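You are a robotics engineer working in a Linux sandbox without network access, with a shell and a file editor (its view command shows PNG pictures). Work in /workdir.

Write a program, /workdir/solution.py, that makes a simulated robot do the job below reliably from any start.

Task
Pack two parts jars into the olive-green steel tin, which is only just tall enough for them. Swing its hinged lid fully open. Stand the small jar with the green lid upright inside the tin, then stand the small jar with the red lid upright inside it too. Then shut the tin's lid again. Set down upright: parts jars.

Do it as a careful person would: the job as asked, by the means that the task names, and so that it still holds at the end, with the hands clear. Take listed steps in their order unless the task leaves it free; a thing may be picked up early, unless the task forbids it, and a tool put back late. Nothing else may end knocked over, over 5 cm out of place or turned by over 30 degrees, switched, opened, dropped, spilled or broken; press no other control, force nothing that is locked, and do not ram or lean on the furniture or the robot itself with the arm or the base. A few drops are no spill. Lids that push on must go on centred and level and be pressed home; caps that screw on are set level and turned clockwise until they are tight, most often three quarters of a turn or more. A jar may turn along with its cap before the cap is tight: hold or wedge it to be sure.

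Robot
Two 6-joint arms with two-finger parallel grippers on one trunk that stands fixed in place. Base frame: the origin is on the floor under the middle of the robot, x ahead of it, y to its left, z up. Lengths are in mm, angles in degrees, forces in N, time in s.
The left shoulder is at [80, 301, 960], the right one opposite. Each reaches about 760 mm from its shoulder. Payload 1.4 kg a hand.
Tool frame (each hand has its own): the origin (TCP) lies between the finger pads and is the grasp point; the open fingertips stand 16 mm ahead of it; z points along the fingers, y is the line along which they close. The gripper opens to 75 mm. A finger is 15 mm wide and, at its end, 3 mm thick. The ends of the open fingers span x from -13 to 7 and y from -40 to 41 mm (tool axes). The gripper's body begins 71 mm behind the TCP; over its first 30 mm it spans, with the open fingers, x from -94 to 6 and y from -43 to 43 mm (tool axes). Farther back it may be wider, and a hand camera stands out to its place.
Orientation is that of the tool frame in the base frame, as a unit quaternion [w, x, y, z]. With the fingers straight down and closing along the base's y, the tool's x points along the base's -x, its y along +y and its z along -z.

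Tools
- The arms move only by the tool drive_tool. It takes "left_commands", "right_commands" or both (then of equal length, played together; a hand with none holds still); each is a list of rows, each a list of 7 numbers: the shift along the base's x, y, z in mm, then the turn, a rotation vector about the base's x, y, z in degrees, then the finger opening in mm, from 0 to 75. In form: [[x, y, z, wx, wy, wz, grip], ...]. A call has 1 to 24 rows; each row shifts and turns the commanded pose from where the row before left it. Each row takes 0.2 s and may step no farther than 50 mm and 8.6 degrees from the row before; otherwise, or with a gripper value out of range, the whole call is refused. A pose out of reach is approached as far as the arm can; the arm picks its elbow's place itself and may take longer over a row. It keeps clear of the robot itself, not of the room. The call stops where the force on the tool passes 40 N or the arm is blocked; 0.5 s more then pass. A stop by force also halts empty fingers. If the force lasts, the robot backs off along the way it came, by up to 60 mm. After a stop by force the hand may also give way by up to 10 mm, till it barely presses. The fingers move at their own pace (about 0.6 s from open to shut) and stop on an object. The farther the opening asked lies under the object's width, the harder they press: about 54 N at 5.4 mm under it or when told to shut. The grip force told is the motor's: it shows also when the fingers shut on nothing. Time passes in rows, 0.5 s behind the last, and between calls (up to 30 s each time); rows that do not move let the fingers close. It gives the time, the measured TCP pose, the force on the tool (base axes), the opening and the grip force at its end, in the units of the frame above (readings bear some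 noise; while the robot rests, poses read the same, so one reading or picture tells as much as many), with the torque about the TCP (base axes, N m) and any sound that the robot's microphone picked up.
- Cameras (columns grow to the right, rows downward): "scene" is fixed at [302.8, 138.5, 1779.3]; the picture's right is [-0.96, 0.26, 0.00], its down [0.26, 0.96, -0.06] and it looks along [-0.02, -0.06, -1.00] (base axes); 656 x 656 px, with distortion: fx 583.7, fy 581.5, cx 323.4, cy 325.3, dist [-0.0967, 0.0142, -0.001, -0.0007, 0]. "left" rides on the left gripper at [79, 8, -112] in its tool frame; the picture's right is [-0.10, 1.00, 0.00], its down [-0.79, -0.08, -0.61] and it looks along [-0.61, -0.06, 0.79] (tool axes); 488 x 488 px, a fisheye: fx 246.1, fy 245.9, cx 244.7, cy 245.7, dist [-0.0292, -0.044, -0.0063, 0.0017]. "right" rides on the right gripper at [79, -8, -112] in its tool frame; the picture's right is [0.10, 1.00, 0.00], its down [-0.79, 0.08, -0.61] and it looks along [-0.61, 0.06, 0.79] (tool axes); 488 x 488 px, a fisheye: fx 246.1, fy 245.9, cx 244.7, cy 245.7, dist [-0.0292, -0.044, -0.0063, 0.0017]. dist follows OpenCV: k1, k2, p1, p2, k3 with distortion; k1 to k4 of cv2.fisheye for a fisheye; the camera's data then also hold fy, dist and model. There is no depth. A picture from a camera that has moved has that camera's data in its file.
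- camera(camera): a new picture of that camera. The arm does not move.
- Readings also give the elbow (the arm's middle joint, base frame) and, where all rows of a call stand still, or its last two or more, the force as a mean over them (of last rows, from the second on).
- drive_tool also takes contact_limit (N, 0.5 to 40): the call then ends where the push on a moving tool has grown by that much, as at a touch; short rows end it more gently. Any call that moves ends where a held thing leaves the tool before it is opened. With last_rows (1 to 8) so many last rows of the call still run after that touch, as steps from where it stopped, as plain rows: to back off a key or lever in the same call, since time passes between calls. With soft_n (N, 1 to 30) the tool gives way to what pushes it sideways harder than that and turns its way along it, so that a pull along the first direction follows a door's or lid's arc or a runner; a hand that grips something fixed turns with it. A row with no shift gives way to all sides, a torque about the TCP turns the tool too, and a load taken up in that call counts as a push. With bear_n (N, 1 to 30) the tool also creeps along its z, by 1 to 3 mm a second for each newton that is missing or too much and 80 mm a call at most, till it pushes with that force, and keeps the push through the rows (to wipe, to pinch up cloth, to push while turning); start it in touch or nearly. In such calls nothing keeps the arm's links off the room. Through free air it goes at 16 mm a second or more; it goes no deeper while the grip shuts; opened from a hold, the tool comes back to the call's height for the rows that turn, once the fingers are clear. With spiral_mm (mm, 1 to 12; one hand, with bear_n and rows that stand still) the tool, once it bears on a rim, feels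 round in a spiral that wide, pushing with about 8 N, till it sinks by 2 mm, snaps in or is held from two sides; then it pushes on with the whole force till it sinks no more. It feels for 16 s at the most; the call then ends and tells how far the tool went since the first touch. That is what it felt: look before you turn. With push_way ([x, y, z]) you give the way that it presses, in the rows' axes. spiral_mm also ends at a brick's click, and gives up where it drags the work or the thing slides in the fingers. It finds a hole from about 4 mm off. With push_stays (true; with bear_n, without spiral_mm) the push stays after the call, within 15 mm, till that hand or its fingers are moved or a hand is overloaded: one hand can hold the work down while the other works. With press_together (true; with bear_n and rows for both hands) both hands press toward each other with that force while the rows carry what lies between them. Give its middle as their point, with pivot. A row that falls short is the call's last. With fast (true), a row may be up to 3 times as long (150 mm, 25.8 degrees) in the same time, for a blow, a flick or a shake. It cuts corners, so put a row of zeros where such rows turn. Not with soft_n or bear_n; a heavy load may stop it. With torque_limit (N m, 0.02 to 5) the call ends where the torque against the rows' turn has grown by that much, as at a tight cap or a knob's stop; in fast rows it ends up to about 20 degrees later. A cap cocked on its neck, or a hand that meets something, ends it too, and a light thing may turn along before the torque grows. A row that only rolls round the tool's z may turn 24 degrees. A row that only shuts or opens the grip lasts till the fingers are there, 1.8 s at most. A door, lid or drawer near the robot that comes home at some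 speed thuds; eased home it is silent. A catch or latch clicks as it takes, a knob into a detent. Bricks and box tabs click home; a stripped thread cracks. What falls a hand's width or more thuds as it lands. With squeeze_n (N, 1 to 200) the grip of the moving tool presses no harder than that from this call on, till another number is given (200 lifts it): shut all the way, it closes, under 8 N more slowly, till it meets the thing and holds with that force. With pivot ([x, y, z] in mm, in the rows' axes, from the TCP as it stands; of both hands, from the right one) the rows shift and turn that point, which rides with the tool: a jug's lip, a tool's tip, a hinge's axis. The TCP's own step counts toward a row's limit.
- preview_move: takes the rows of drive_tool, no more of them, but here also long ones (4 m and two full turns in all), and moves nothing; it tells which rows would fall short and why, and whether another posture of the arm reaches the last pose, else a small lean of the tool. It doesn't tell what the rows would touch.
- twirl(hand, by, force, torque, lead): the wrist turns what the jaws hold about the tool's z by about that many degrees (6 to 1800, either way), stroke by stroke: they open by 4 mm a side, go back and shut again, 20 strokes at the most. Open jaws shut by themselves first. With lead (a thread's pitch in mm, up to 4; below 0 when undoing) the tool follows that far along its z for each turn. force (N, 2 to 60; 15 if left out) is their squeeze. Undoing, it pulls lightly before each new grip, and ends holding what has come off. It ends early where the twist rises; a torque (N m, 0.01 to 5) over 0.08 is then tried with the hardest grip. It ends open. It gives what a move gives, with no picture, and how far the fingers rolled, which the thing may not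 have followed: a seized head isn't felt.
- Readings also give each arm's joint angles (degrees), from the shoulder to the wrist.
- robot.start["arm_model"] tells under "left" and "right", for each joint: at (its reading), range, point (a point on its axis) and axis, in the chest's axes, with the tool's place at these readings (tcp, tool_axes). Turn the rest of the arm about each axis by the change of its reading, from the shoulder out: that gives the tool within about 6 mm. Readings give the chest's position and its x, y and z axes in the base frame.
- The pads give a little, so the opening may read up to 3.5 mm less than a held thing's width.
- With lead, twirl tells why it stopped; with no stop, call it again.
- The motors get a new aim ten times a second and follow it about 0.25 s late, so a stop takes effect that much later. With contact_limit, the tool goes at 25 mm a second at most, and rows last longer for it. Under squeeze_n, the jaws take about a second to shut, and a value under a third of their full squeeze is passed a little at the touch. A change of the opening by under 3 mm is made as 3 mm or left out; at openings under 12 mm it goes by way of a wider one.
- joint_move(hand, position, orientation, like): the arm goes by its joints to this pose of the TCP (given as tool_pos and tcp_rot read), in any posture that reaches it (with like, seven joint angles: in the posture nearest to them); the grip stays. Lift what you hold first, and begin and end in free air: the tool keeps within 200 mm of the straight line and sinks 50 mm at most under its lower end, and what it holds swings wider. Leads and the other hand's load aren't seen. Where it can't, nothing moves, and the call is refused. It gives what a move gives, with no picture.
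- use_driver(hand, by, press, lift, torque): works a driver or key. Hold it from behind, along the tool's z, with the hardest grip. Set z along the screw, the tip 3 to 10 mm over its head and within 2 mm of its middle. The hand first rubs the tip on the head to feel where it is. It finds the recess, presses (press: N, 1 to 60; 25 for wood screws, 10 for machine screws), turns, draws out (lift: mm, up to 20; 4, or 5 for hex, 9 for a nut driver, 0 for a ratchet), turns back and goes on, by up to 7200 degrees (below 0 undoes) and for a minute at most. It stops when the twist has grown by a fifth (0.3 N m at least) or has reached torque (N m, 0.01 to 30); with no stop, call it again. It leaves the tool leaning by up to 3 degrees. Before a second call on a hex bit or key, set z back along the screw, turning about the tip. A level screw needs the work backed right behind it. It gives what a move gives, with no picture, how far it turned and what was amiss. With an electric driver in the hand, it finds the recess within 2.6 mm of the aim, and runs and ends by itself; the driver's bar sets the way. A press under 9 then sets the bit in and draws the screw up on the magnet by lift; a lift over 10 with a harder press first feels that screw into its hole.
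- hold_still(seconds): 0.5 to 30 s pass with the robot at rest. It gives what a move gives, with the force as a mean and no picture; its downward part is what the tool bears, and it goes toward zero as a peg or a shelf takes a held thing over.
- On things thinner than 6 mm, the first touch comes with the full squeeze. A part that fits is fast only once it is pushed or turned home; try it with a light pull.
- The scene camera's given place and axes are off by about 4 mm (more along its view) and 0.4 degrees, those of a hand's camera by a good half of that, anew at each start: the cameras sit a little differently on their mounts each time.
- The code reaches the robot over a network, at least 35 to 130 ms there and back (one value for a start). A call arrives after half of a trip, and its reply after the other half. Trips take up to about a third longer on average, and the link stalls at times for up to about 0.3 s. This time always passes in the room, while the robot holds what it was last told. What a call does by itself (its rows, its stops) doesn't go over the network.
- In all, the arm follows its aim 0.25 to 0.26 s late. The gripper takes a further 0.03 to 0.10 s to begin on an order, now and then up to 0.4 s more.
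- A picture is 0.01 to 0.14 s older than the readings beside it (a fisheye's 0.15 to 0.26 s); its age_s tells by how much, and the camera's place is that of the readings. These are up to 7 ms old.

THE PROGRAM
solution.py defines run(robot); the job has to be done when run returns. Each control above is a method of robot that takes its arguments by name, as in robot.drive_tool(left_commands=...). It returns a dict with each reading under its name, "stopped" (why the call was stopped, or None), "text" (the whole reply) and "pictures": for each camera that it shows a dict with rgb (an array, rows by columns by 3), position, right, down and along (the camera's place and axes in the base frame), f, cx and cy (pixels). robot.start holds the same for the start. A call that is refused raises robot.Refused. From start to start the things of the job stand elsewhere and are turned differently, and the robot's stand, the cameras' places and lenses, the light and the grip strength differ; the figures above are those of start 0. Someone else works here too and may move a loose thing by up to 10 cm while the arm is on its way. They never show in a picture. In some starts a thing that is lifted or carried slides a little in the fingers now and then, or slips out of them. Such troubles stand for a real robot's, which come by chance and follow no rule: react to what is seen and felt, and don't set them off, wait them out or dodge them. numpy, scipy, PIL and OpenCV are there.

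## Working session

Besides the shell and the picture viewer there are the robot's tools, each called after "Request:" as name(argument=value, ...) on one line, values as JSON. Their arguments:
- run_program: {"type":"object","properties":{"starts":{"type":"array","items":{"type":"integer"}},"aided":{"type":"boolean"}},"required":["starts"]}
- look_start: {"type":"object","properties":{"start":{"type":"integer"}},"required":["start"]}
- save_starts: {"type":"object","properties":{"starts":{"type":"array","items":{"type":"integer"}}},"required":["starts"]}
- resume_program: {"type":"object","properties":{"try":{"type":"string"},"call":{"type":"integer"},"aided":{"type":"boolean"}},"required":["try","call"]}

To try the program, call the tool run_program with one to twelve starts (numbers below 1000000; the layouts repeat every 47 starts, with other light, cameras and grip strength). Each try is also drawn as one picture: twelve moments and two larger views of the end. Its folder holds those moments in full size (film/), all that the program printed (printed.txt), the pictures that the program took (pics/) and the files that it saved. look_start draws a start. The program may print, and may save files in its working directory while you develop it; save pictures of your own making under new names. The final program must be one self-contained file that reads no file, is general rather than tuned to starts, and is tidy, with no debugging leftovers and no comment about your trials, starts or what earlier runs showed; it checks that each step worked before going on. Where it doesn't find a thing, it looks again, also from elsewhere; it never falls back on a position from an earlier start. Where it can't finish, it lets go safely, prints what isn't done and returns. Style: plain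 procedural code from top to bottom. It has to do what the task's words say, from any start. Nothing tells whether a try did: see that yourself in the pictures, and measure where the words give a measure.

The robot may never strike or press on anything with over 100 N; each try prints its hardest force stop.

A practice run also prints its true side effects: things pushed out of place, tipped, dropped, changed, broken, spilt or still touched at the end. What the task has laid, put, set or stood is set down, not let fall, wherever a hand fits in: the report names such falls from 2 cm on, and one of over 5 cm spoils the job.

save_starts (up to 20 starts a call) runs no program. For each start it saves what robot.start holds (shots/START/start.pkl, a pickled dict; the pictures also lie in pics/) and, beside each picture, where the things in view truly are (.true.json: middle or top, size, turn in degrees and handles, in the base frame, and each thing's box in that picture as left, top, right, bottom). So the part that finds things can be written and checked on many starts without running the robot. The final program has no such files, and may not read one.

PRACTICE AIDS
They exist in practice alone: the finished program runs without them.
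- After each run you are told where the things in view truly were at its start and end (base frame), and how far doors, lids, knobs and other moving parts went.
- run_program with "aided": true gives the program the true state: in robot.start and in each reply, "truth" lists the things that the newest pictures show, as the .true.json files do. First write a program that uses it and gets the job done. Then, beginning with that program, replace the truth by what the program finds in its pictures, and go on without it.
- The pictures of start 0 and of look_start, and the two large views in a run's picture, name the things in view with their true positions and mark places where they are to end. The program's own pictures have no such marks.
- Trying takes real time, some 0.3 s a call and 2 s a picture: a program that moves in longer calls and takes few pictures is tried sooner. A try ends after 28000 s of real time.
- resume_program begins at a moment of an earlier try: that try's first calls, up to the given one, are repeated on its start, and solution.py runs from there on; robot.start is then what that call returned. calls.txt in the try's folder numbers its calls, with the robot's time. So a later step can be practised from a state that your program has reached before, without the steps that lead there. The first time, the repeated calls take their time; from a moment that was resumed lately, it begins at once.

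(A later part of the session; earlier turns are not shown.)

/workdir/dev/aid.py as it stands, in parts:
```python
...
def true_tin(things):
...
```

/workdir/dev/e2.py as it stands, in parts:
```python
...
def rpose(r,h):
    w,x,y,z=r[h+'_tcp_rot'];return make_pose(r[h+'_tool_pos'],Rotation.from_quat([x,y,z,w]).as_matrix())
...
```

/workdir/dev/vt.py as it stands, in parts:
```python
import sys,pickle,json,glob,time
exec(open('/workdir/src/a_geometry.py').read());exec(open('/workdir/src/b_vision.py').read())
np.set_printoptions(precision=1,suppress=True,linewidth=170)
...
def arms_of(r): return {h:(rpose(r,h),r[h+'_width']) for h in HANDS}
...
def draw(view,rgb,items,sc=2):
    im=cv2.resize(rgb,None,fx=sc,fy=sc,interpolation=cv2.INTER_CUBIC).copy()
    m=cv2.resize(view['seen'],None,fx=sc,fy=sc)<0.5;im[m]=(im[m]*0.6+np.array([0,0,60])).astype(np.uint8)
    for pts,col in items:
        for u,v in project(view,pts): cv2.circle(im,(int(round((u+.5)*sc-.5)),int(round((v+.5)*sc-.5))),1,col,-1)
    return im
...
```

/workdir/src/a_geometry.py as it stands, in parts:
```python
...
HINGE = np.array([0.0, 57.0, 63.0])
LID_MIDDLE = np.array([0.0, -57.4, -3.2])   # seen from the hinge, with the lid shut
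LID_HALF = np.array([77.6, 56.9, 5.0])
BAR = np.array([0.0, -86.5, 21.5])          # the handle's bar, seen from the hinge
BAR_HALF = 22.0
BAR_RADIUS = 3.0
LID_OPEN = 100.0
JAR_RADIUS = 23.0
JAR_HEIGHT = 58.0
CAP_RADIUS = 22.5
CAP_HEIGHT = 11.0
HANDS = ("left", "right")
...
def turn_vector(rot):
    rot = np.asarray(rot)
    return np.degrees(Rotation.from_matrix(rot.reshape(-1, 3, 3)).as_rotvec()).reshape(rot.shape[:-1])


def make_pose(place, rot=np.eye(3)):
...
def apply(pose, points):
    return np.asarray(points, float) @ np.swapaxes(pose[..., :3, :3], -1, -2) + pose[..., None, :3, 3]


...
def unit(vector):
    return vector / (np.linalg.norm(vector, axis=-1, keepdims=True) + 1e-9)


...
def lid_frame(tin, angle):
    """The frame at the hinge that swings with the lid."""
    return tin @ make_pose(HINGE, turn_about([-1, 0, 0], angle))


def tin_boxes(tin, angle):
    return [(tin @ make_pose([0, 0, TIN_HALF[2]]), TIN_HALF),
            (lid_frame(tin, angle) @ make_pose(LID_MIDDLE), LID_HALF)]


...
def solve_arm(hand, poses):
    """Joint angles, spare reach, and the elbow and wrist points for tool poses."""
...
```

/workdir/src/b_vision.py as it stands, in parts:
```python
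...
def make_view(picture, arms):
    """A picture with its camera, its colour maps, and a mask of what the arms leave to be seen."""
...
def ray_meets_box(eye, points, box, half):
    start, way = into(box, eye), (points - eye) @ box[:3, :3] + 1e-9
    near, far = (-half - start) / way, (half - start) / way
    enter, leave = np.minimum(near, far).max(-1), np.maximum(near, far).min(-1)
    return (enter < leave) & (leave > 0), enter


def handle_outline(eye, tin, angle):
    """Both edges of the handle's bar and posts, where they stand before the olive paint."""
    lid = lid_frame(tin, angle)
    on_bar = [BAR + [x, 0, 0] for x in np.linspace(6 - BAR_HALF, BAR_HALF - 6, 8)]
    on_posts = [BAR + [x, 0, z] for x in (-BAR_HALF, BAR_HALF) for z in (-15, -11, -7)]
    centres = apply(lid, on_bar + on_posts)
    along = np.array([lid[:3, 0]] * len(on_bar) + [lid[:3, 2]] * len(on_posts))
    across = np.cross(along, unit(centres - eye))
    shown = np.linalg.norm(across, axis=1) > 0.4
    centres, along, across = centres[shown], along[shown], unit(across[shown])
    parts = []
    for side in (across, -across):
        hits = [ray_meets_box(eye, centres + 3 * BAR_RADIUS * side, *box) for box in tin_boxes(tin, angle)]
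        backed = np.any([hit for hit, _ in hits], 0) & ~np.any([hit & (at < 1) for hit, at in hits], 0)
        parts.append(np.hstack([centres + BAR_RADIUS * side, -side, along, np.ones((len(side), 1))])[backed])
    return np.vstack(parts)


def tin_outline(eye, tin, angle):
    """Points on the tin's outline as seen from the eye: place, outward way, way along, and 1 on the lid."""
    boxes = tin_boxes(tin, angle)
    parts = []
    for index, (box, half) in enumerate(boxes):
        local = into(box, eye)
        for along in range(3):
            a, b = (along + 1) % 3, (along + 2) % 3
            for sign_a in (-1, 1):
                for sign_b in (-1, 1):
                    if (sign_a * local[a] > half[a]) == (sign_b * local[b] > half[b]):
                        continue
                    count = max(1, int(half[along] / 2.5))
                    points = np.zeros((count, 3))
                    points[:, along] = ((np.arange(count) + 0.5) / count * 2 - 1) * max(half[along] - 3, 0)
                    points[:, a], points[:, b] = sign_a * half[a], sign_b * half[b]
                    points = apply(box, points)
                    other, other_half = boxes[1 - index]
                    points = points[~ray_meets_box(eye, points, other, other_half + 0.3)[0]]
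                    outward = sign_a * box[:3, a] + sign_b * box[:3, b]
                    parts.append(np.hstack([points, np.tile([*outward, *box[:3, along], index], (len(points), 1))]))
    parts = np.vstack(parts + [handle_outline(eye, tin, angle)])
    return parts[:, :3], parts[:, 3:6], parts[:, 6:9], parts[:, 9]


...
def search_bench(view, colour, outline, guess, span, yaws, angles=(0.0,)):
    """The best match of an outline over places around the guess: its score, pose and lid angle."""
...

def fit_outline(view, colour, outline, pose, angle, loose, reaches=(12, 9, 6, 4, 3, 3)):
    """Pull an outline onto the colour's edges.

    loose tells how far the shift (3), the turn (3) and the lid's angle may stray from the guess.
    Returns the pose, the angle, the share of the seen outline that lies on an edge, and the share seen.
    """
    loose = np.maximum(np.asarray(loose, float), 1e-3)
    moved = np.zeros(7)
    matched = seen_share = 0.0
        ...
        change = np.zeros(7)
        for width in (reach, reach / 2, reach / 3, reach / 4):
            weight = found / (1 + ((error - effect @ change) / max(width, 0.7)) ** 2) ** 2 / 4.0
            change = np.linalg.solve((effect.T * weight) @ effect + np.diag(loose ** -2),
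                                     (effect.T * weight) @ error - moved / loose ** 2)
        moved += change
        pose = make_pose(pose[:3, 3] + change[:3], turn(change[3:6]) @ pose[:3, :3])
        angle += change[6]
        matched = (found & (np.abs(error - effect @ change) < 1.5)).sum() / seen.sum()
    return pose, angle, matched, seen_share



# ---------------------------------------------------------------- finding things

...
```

```bash
cd /workdir && cat > dev/t14.py <<'EOF'
exec(open('dev/t9.py').read().split("if __name__")[0])
for s in (33,19,26):
  rows={h:[] for h in HANDS}
  for f in sorted(glob.glob(f'runs/007_start{s}/snap*.pkl')):
    d=pickle.load(open(f,'rb'));h=d['cam'];v=make_view(d['pic'],arms_of(d['r']));T=d['tin']
    sc,p,a=search_bench(v,'olive',tin_outline,T,30,range(-9,10,3))
    p,a,m,seen=fit_outline(v,'olive',tin_outline,p,0.,[20,20,15,5,5,6,0.5],(14,12,9,6,4,3,3))
    P=rpose(d['r'],h);true=T@np.linalg.inv(p)@P
    q=solve_arm(h,P)[0];qt=solve_arm(h,true)[0]
    E=np.linalg.inv(P)@true
    print(s,h[0],f'{sc:.2f} {m:.2f} {seen:.2f}','q',q.round(0),'dp',(true-P)[:3,3],'tool',E[:3,3],turn_vector(E[:3,:3]),'dq',qt-q)
EOF
python3 dev/t14.py | sed 's/  */ /g'
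```

```text
33 l 0.69 0.79 0.97 q [-43. 7. 121. 24. 9. 23.] dp [ 0. 0.5 -0.8] tool [0.7 0. 0.6] [ 0.3 -0.9 3.3] dq [-0. -0.6 1.2 -1.3 -0.6 3.4]
33 l 0.67 0.84 1.00 q [-18. 10. 123. 22. -37. 39.] dp [-1.1 -1.4 1. ] tool [-1.2 -1.7 0. ] [-0.1 -0.8 3.6] dq [-0.4 -1.1 1.5 -1.5 -0.3 2.6]
33 l 0.61 0.85 1.00 q [-14. 29. 93. 65. -45. 111.] dp [ 1.8 -2.5 1.2] tool [-1.5 3. 0.3] [-0.7 -0.9 3.9] dq [ 0.2 -0.4 0.8 -0.7 -1.1 3.9]
33 l 0.52 0.74 0.92 q [-44. 28. 85. 61. 7. 38.] dp [ 0.3 2.9 -1.4] tool [2.8 0.5 1.5] [ 0.5 -2.2 3.1] dq [ 0.8 -2. 3.1 -2.4 -1.9 4. ]
33 l 0.59 0.61 0.98 q [-42. 19. 103. 40. 10. 3.] dp [ 0.9 -2.1 6.1] tool [-3.8 0.2 -5.3] [-1.5 4. 5.6] dq [-1.5 3.6 -6.4 7. 2.2 3.4]
33 l 0.51 0.89 0.95 q [-29. 41. 68. 73. -14. 9.] dp [ 0.5 1.8 -1.7] tool [0.7 2.1 1.3] [ 1.4 -1.5 3.6] dq [ 0.5 -1.5 2.8 -2.4 -1.6 3.8]
33 l 0.68 0.84 1.00 q [-24. 4. 131. 12. -29. 50.] dp [-0.9 -0.9 1. ] tool [-1.4 -0.9 -0.4] [-0.3 -0.9 3.6] dq [-0.2 -1. 1.4 -1.4 -0.4 3. ]
33 l 0.62 0.87 1.00 q [-41. 12. 112. 33. 8. 3.] dp [-0.7 3.9 -1.9] tool [3.7 2.2 0.9] [ 1.2 -1.7 2.7] dq [ 0.7 -1.8 3. -2.9 -1.6 3.5]
33 l 0.63 0.89 1.00 q [-55. 40. 78. 77. 45. -99.] dp [-2.9 -0.3 -3.3] tool [4.2 1.1 0.7] [ 0. -0. 2.2] dq [-0.3 0.4 0.2 -0.3 -0.1 1.8]
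33 r 0.64 0.86 1.00 q [ 48. 13. 128. -12. 1. 8.] dp [-9.1 -5.8 1.1] tool [ 6. 2.2 -8.8] [ 0. -1.1 4.8] dq [-0. -2.4 3.7 -2.4 -0.2 4.8]
33 r 0.69 0.92 0.91 q [37. 35. 83. 42. 21. 30.] dp [-5.3 -2.8 4.1] tool [ 5.1 0.5 -5.2] [ 0.1 -0.8 4.8] dq [-0.1 -2.4 3.3 -1.5 -0.5 4.9]
33 r 0.72 0.92 0.99 q [ 54. 52. 44. 77. -16. 46.] dp [-8.2 2.8 0.5] tool [ 7.2 3.6 -3.2] [-0.1 -0.5 5.4] dq [ 0.8 -2.8 5. -2.3 -0.5 6.1]
33 r 0.68 0.93 0.99 q [53. 36. 76. 48. -8. 2.] dp [-8.7 -2. 1.3] tool [ 6.1 5. -4.4] [-0.2 -0.6 4.9] dq [ 0.2 -2.4 3.6 -1.8 0.1 5. ]
33 r 0.71 0.96 1.00 q [ 52. 23. 97. 31. 0. -33.] dp [-6.2 -5.5 1.9] tool [ 4.2 4.6 -5.7] [-0. -0.6 4.6] dq [-0.4 -1.9 2.2 -0.8 0.5 4.3]
33 r 0.71 0.94 0.96 q [43. 29. 88. 37. 9. 19.] dp [-7.6 -2. 3.6] tool [ 5.9 2.9 -5.6] [-0. -0.5 4.6] dq [ 0.1 -2.2 2.9 -1.1 -0.2 4.8]
33 r 0.66 0.93 0.96 q [ 57. 24. 96. 33. -8. -44.] dp [-4. -6.5 2. ] tool [ 4.9 3.4 -5.2] [ 0.1 -0.6 5.2] dq [-0.6 -1.8 1.9 -0.7 0.6 4.6]
33 r 0.80 0.97 0.98 q [ 39. 35. 85. 39. 30. -44.] dp [-3.5 -9.7 -0.1] tool [ 8. 3.6 -5.4] [ 1.1 -0.9 4.6] dq [-1. -2.4 4.3 -3. 0.1 4.4]
33 r 0.68 0.95 0.94 q [ 58. 27. 91. 39. -9. -60.] dp [-3. -6.2 2.6] tool [ 3.9 3.9 -4.9] [ 0.3 -0.5 5.1] dq [-0.5 -1.5 1.4 -0.4 0.4 4.5]
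19 l 0.45 0.86 1.00 q [-47. 7. 137. -17. 20. -31.] dp [ 5.8 8. -7.7] tool [ 2.2 10.6 6.3] [-0.6 1.4 0.4] dq [ 1.9 1.1 -0.3 0.3 -1.7 1.1]
19 l 0.44 0.86 0.94 q [-46. 24. 99. 29. 10. 20.] dp [ 2.2 4. -8.2] tool [5.9 1.1 7.2] [ 0.6 1.5 -0.4] dq [ 0.7 1.5 -0.7 0.7 -0.3 -0.1]
19 l 0.63 0.91 0.99 q [-26. 23. 106. 20. -34. 30.] dp [-0.1 1.7 -3.5] tool [3.5 1. 1.3] [ 1.1 0.8 -1.6] dq [ 0.5 1.3 -1.4 1.8 -0.8 -0.3]
19 l 0.54 0.77 1.00 q [-21. 56. 54. 83. -52. 106.] dp [ 0.9 0.7 -0.7] tool [ 1.2 0.4 -0.4] [-1. -2.2 -2.4] dq [ 0.7 0.5 0.2 -0.3 -2.2 -1.6]
19 l 0.57 0.83 1.00 q [-22. 41. 73. 65. -47. 100.] dp [-1.3 4.4 -1. ] tool [ 2.6 -3.3 -2. ] [-0.3 -1.2 -2.4] dq [ 0.8 0.1 0.4 0.3 -1.2 -1.2]
19 l 0.53 0.98 0.94 q [-46. 51. 47. 76. 7. 36.] dp [ 1.8 3.6 -8.9] tool [3.3 1. 9.1] [ 1.2 1. -1.3] dq [ 0.7 1.9 -1.4 1. -0.4 -0.8]
19 l 0.43 0.86 0.93 q [-45. 37. 76. 50. 11. 0.] dp [ 0.9 5. -8.7] tool [5.4 2.6 8.1] [-0.2 1. -0.6] dq [ 0.5 0.7 0.8 -0.5 0.1 -0.3]
19 l 0.52 0.87 1.00 q [-31. 19. 114. 11. -25. 43.] dp [ 0.9 4.1 -4.9] tool [6.3 0.9 1.2] [ 1.2 0.9 -1.6] dq [ 0.8 1.2 -1.3 2. -0.8 -0.2]
19 l 0.44 0.86 0.94 q [-44. 29. 88. 40. 10. 0.] dp [ 2.3 6.4 -7.7] tool [5.6 5.1 7. ] [ 0. 1.1 -0.7] dq [ 0.9 0.7 0.5 -0.2 -0.4 0. ]
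19 r 0.37 0.89 1.00 q [ 33. 13. 126. -5. 12. 2.] dp [ 4.4 -9.6 -10.1] tool [ 8.1 -11.6 3.4] [ 3. 2.9 -2.1] dq [ 0. 1.6 -1.6 3. -3. -2.6]
19 r 0.35 0.86 1.00 q [ 33. 10. 131. -12. 13. -1.] dp [ 5.7 -9.4 -11.4] tool [ 9.2 -12.1 4.4] [ 2.4 3.2 -1.9] dq [-0.3 2. -1.9 3.1 -2.3 -2.7]
19 r 0.59 0.83 1.00 q [ 56. 31. 91. 41. -42. 52.] dp [ 1.8 -10.1 0.8] tool [-1.7 -9.8 2.6] [ 2.9 -1.4 -4.7] dq [ 0.2 0.9 -0.8 1.9 -2.9 -3.2]
19 r 0.47 0.89 0.93 q [26. 37. 80. 47. 24. 19.] dp [-1.5 -7.9 -7.6] tool [ 3.8 -10. 2.8] [ 3.6 1.5 -1.9] dq [ 0.4 1.2 -1.6 2.9 -3.1 -2.5]
19 r 0.51 0.84 1.00 q [ 60. 42. 77. 61. -54. 96.] dp [ 1.3 -6.2 1.8] tool [-4.4 -4.2 2.4] [ 0.6 -3.2 -4.8] dq [ 0.4 1.3 -1.2 2.1 -3.1 -2.8]
19 r 0.67 0.92 1.00 q [ 44. 42. 61. 67. -15. 36.] dp [ -1.7 -11.3 0.8] tool [ 2.8 -11.1 -0.4] [ 3.3 -0.7 -3.6] dq [ 0.5 -0.4 0.8 1.1 -3.2 -2.7]
19 r 0.59 0.82 0.94 q [42. 30. 85. 43. -4. -8.] dp [ 2.1 -11.6 -2.9] tool [ 8.2 -8.9 1.1] [ 2.1 2.4 -3.2] dq [-0.1 0.7 -0.4 1.8 -2.4 -3.1]
19 r 0.51 0.92 0.95 q [ 40. 19. 103. 29. 6. -44.] dp [ 2.3 -10.3 -6. ] tool [11.9 -2. 1.9] [ 0.8 3. -2.8] dq [ 0. 0.4 0.7 0.4 -2.8 -2.9]
19 r 0.45 0.85 0.93 q [32. 28. 90. 38. 14. 9.] dp [ 0.3 -8.9 -6.1] tool [ 5.1 -9.3 1.9] [ 3.4 2.4 -2.4] dq [ 0.4 1.5 -2. 3.3 -3.1 -2.6]
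26 l 0.50 0.93 1.00 q [-52. 26. 95. 31. 12. 15.] dp [-6.7 -4.4 7.8] tool [-4.5 -5.3 -8.8] [-1.9 -1.7 1.6] dq [-1.9 -2. 2.1 -1.9 2.3 0.4]
26 l 0.58 0.91 1.00 q [-32. 21. 108. 16. -30. 24.] dp [-2.9 -0.1 4. ] tool [-1.8 -3.3 -3.2] [-2.1 -0.7 2.7] dq [-1.1 -2.4 2.8 -2.7 2.2 0.8]
26 l 0.58 0.91 1.00 q [-27. 38. 79. 57. -46. 92.] dp [ 0.4 -3. 0.2] tool [-1.7 1.9 1.8] [-1.3 1.6 3.2] dq [-0.9 -2. 3. -3.7 1.7 0.7]
26 l 0.64 0.96 0.98 q [-51. 57. 37. 82. 7. 31.] dp [-2.1 -6.5 4.8] tool [-6.2 -2.3 -5.2] [-2.4 -1.2 1.4] dq [-1.3 -2.6 3.8 -3.3 1.5 0.4]
26 l 0.60 0.93 0.97 q [-50. 39. 72. 52. 13. -5.] dp [-8.3 -5.6 4.7] tool [ 0.4 -8.6 -6.9] [-1.7 -2.8 1.6] dq [-2.2 -2.8 4.2 -3.6 2.6 0.1]
26 l 0.45 0.90 1.00 q [-38. 18. 115. 8. -21. 37.] dp [-2.7 -0.6 7. ] tool [-5. -1.7 -5.3] [-2.1 -0.5 2.6] dq [-1.1 -2.3 2.3 -2.2 2.1 1. ]
26 l 0.52 0.90 1.00 q [-50. 31. 84. 42. 12. -5.] dp [-7.5 -5.3 5. ] tool [-0.4 -8. -6.7] [-2.5 -2.6 1.8] dq [-2.5 -2.1 3. -2.8 3.7 -0. ]
26 l 0.69 0.91 0.95 q [-35. 29. 93. 32. -17. -16.] dp [-6.4 -2.9 3.2] tool [ 3.7 -6.3 -2.6] [-1.1 -2.3 2.5] dq [-1.7 -2.7 3.5 -3.1 2.5 0.4]
26 l 0.58 0.92 0.97 q [-38. 51. 47. 75. -19. 40.] dp [ 0.3 -3.4 2.1] tool [-3.9 -0.6 -0.9] [-2.5 -0. 2.2] dq [-1.1 -2.3 3.5 -3.3 2. 0.6]
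26 r 0.71 0.93 1.00 q [ 30. 3. 139. -12. 15. -3.] dp [-4.8 -4.3 -1.3] tool [ 5.1 0.1 -4.2] [ 1.7 -0.2 -0.8] dq [ 0.8 -1.5 2.1 -1. -2.4 -0.1]
26 r 0.73 0.87 1.00 q [ 55. 22. 103. 37. -41. 52.] dp [-4.9 -0.1 -0.7] tool [ 4.1 -0.5 -2.8] [ 0.6 -0.9 -0.6] dq [ 1.1 -0.1 0.7 0.2 -1.4 0.7]
26 r 0.70 0.88 0.93 q [23. 29. 92. 44. 25. 16.] dp [-5.3 -2.6 -0.4] tool [ 5.7 -1.3 -1.2] [ 1.1 -1.1 -0.9] dq [ 0.5 -2.2 3. -1.9 -1.5 0. ]
26 r 0.62 0.81 1.00 q [ 60. 33. 93. 55. -54. 96.] dp [-3.8 0.1 -1.4] tool [ 2.9 -2.1 -1.9] [-0.4 -1.3 0.1] dq [ 0.9 0.1 0.9 0. -1.3 1.4]
26 r 0.65 0.89 1.00 q [ 43. 32. 78. 60. -15. 35.] dp [-6.1 0.7 0.5] tool [ 5.6 1.2 -2.3] [ 1. -1. -0.7] dq [ 1.2 -1. 1.5 -0.4 -1.6 0.5]
26 r 0.74 0.86 0.96 q [ 40. 21. 98. 39. -3. -10.] dp [-4.3 -3.2 -0.3] tool [ 4.9 1.1 -1.7] [ 1. -0.1 -0.8] dq [ 0.6 -1.3 2. -1. -1.2 -0.2]
26 r 0.68 0.85 0.97 q [ 38. 11. 113. 28. 7. -46.] dp [-5. -5.6 -1. ] tool [ 5.6 4.3 -2.8] [ 1.6 0. -0.8] dq [ 0.4 -2.2 3.4 -2.3 -1.3 -0.3]
26 r 0.74 0.87 0.95 q [ 29. 20. 101. 36. 15. 6.] dp [-6. -2.9 -0. ] tool [ 6.2 0.3 -2.4] [ 1.4 -0.9 -0.9] dq [ 0.8 -2.2 2.8 -1.6 -1.8 0. ]
26 r 0.74 0.94 0.95 q [ 44. 10. 115. 27. -3. -55.] dp [-2.9 -6.8 -0.8] tool [ 6.1 3.5 -2.4] [ 1.1 0.3 -0.5] dq [-0. -1.7 2.7 -1.7 -0.9 -0.5]
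```

```bash
cd /workdir && cat > dev/t15.py <<'EOF'
exec(open('dev/t9.py').read().split("if __name__")[0])
ims=[]
for s,k in ((33,4),(33,5),(19,4),(26,13)):
    d=pickle.load(open(f'runs/007_start{s}/snap{k:03d}.pkl','rb'));h=d['cam'];v=make_view(d['pic'],arms_of(d['r']));T=d['tin']
    sc,p,a=search_bench(v,'olive',tin_outline,T,30,range(-9,10,3))
    p,a,m,seen=fit_outline(v,'olive',tin_outline,p,0.,[20,20,15,5,5,6,0.5],(14,12,9,6,4,3,3))
    im=draw(v,d['pic']['rgb'],[(tin_outline(v['position'],p,a)[0],(255,0,255))],2)
    ims.append(im[40:740,138:838])
cv2.imwrite('dev/h.png',np.vstack([np.hstack(ims[:2]),np.hstack(ims[2:])])[...,::-1])
EOF
python3 dev/t15.py
```

```text
(no output)
```

View /workdir/dev/h.png

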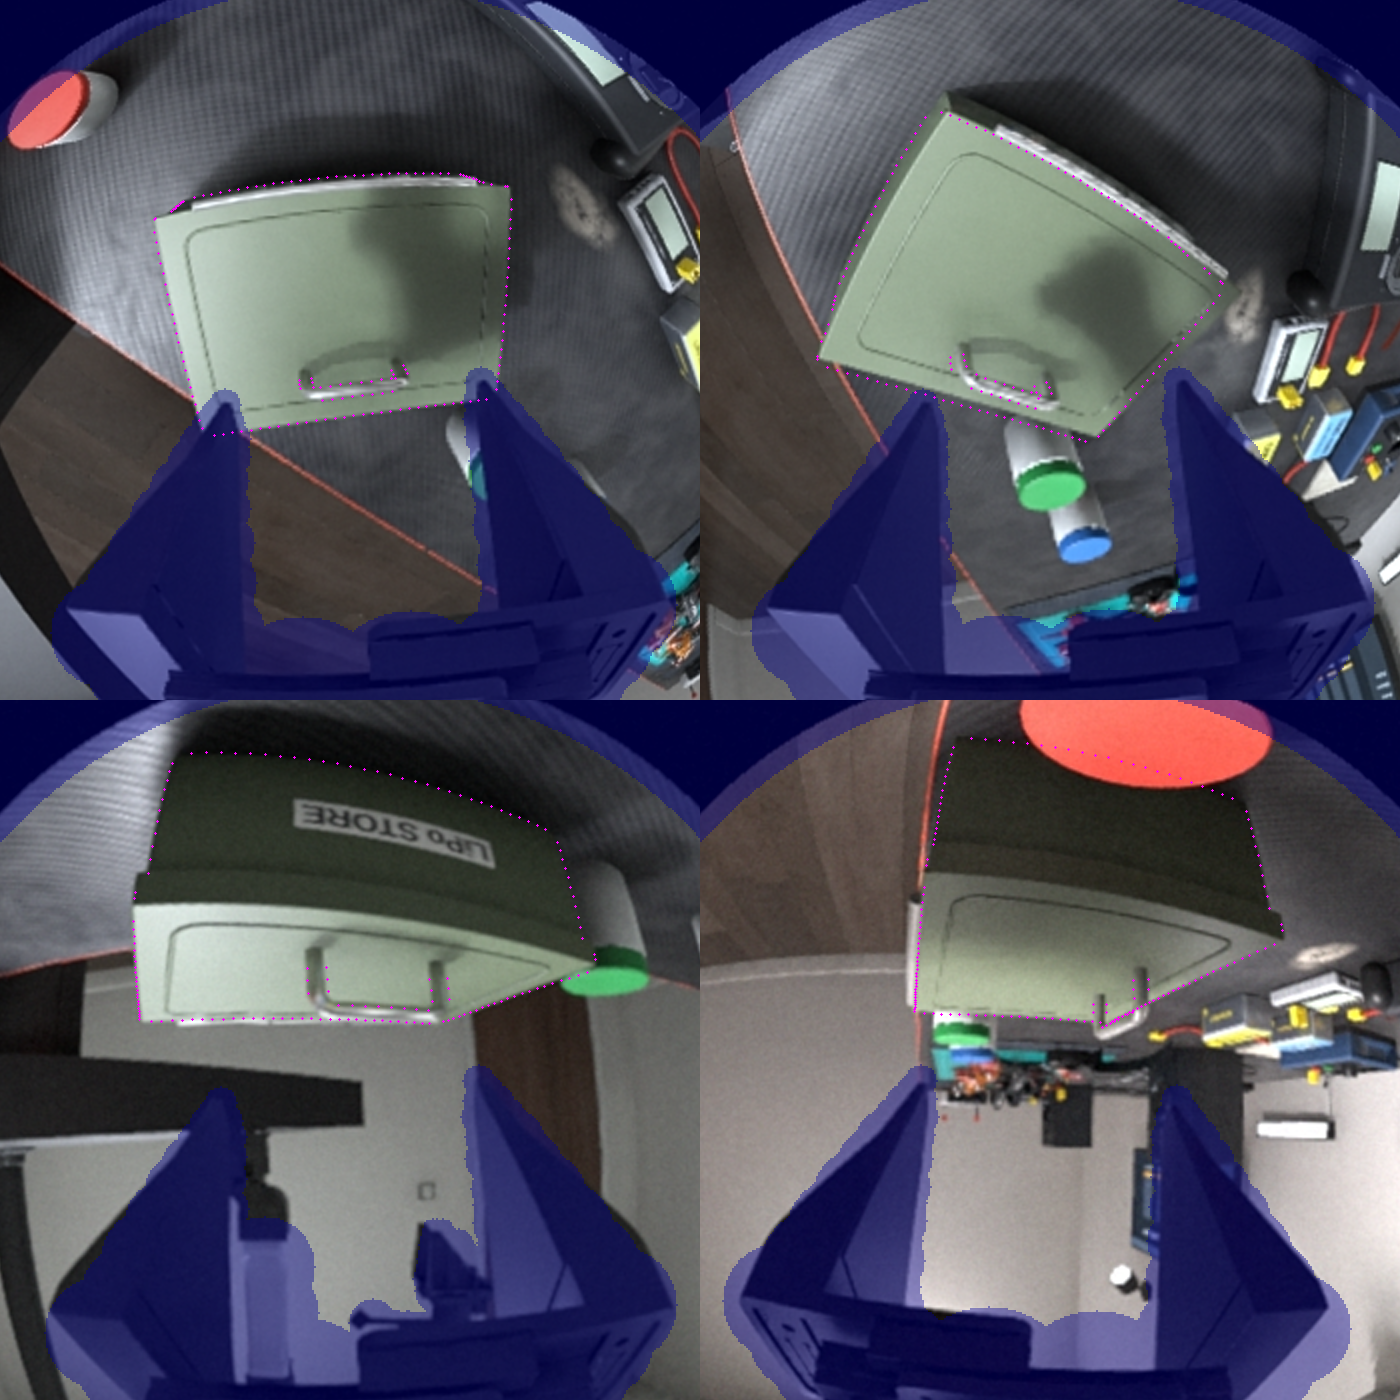

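```bash
cd /workdir && python3 - <<'EOF'
s=open('src/b_vision.py').read()
i=s.index('def handle_outline');j=s.index('def tin_outline')
s=s[:i]+'''def metal_outline(eye, tin, angle):
    """Both edges of the handle's bar and posts and of the hinge's rod, where they stand before the paint."""
    lid = lid_frame(tin, angle)
    on_bar = [BAR + [x, 0, 0] for x in np.linspace(6 - BAR_HALF, BAR_HALF - 6, 8)]
    on_rod = [ROD + [x, 0, 0] for x in np.linspace(4 - ROD_HALF, ROD_HALF - 4, 16)]
    on_posts = [BAR + [x, 0, z] for x in (-BAR_HALF, BAR_HALF) for z in (-15, -11, -7)]
    centres = apply(lid, on_bar + on_rod + on_posts)
    radii = np.repeat([BAR_RADIUS, ROD_RADIUS, BAR_RADIUS], [len(on_bar), len(on_rod), len(on_posts)])[:, None]
    along = np.array([lid[:3, 0]] * len(on_bar + on_rod) + [lid[:3, 2]] * len(on_posts))
    across = np.cross(along, unit(centres - eye))
    shown = np.linalg.norm(across, axis=1) > 0.4
    parts = []
    for side in (unit(across), -unit(across)):
        edges = centres + radii * side
        backed = np.any([ray_meets_box(eye, edges + 4 * side, *box)[0] for box in tin_boxes(tin, angle)], 0)
        hits = [ray_meets_box(eye, edges, *box) for box in tin_boxes(tin, angle)]
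        hidden = np.any([hit & (at < 1 - 2 / np.linalg.norm(edges - eye, axis=1)) for hit, at in hits], 0)
        parts.append(np.hstack([edges, -side, along, np.ones((len(side), 1))])[shown & backed & ~hidden])
    return np.vstack(parts)


'''+s[j:]
s=s.replace('''    parts = np.vstack(parts + [handle_outline(eye, tin, angle)])
''','''    parts = np.vstack(parts)
    parts = parts[~ray_meets_box(eye, parts[:, :3], lid_frame(tin, angle) @ make_pose(ROD), np.array([ROD_HALF + 2, 4, 4]))[0]]
    parts = np.vstack([parts, metal_outline(eye, tin, angle)])
''')
open('src/b_vision.py','w').write(s)
s=open('src/a_geometry.py').read()
s=s.replace("BAR_RADIUS = 3.0\n","BAR_RADIUS = 3.0\nROD = np.array([0.0, 0.0, 0.0])             # the hinge's rod\nROD_HALF = 60.0\nROD_RADIUS = 3.0\n")
open('src/a_geometry.py','w').write(s)
EOF
cat > dev/t16.py <<'EOF'
exec(open('dev/t9.py').read().split("if __name__")[0])
D=[]
for f in sorted(glob.glob('runs/007_start*/snap*.pkl'))[::2]+sorted(glob.glob('runs/005_start33/snap*.pkl')):
    d=pickle.load(open(f,'rb'))
    if d['cam']=='scene': continue
    if 'tin' in d: T,a=d['tin'],0.
    else:
        try: T,a=true_tin(d['truth'] if isinstance(d['truth'],list) else d['truth']['things'])
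        except Exception: continue
    v=make_view(d['pic'],arms_of(d['r']))
    best=None
    for yaw in (-6,0,6):
        sc,p,_=search_bench(v,'olive',tin_outline,T,24,(yaw-2,yaw,yaw+2),(a,))
        r=fit_outline(v,'olive',tin_outline,p,a,[20,20,15,4,4,6,0.3],(12,9,6,4,3,3))
        if best is None or r[2]>best[2]: best=r
    if best[2]>0.75: D.append([v,best[0],best[1]])
print(len(D))
src=open('src/b_vision.py').read()
src=src[src.index('def fit_outline'):src.index('# ---------------------------------------------------------------- finding')].replace("matched = (found & (np.abs(error - effect @ change) < 1.5)).sum() / seen.sum()","matched = (found*np.exp(-(error - effect @ change)**2/1.0)).sum() / seen.sum()")
exec(src)
def score(keep=False):
    t=0
    for d in D:
        r=fit_outline(d[0],'olive',tin_outline,d[1],d[2],[20,20,15,4,4,6,0.3],(4,4))
        t+=r[2]
        if keep:d[1]=r[0]
    return t/len(D)
names=[('BAR',1),('BAR',2),('BAR_HALF',None),('BAR_RADIUS',None),('ROD',1),('ROD',2),('ROD_RADIUS',None),('LID_MIDDLE',1),('LID_MIDDLE',2),('LID_HALF',0),('LID_HALF',1),('LID_HALF',2)]
G=globals()
def add(n,i,d):
    if i is None:G[n]+=d
    else:G[n][i]+=d
best=score(True);print(best)
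for st in (0.8,0.4,0.4):
  for n,i in names:
    for sg in (1,-1):
        ok=False
        while True:
            add(n,i,sg*st);s=score()
            if s>best+0.0005: best=score(True);ok=True
            else: add(n,i,-sg*st);break
        if ok:break
  print(round(best,3),{n:G[n] for n,_ in names})
EOF
time python3 dev/t16.py
```

```text
51
0.7868710450326185
0.803 {'BAR': array([  0. , -86.5,  22.3]), 'BAR_HALF': 22.0, 'BAR_RADIUS': 3.0, 'ROD': array([0. , 1.6, 0. ]), 'ROD_RADIUS': 3.0, 'LID_MIDDLE': array([  0. , -57.4,  -3.2]), 'LID_HALF': array([77.6, 56.9,  5. ])}
0.81 {'BAR': array([  0. , -86.5,  22.3]), 'BAR_HALF': 22.0, 'BAR_RADIUS': 3.0, 'ROD': array([0. , 1.2, 0. ]), 'ROD_RADIUS': 2.6, 'LID_MIDDLE': array([  0. , -57.4,  -3.6]), 'LID_HALF': array([77.2, 56.9,  5. ])}
0.815 {'BAR': array([  0. , -86.9,  22.3]), 'BAR_HALF': 22.0, 'BAR_RADIUS': 3.0, 'ROD': array([0. , 1.2, 0.4]), 'ROD_RADIUS': 2.6, 'LID_MIDDLE': array([  0. , -57.4,  -3.6]), 'LID_HALF': array([77.2, 56.9,  5. ])}
real	0m27.647s
user	0m26.940s
sys	0m0.754s
```

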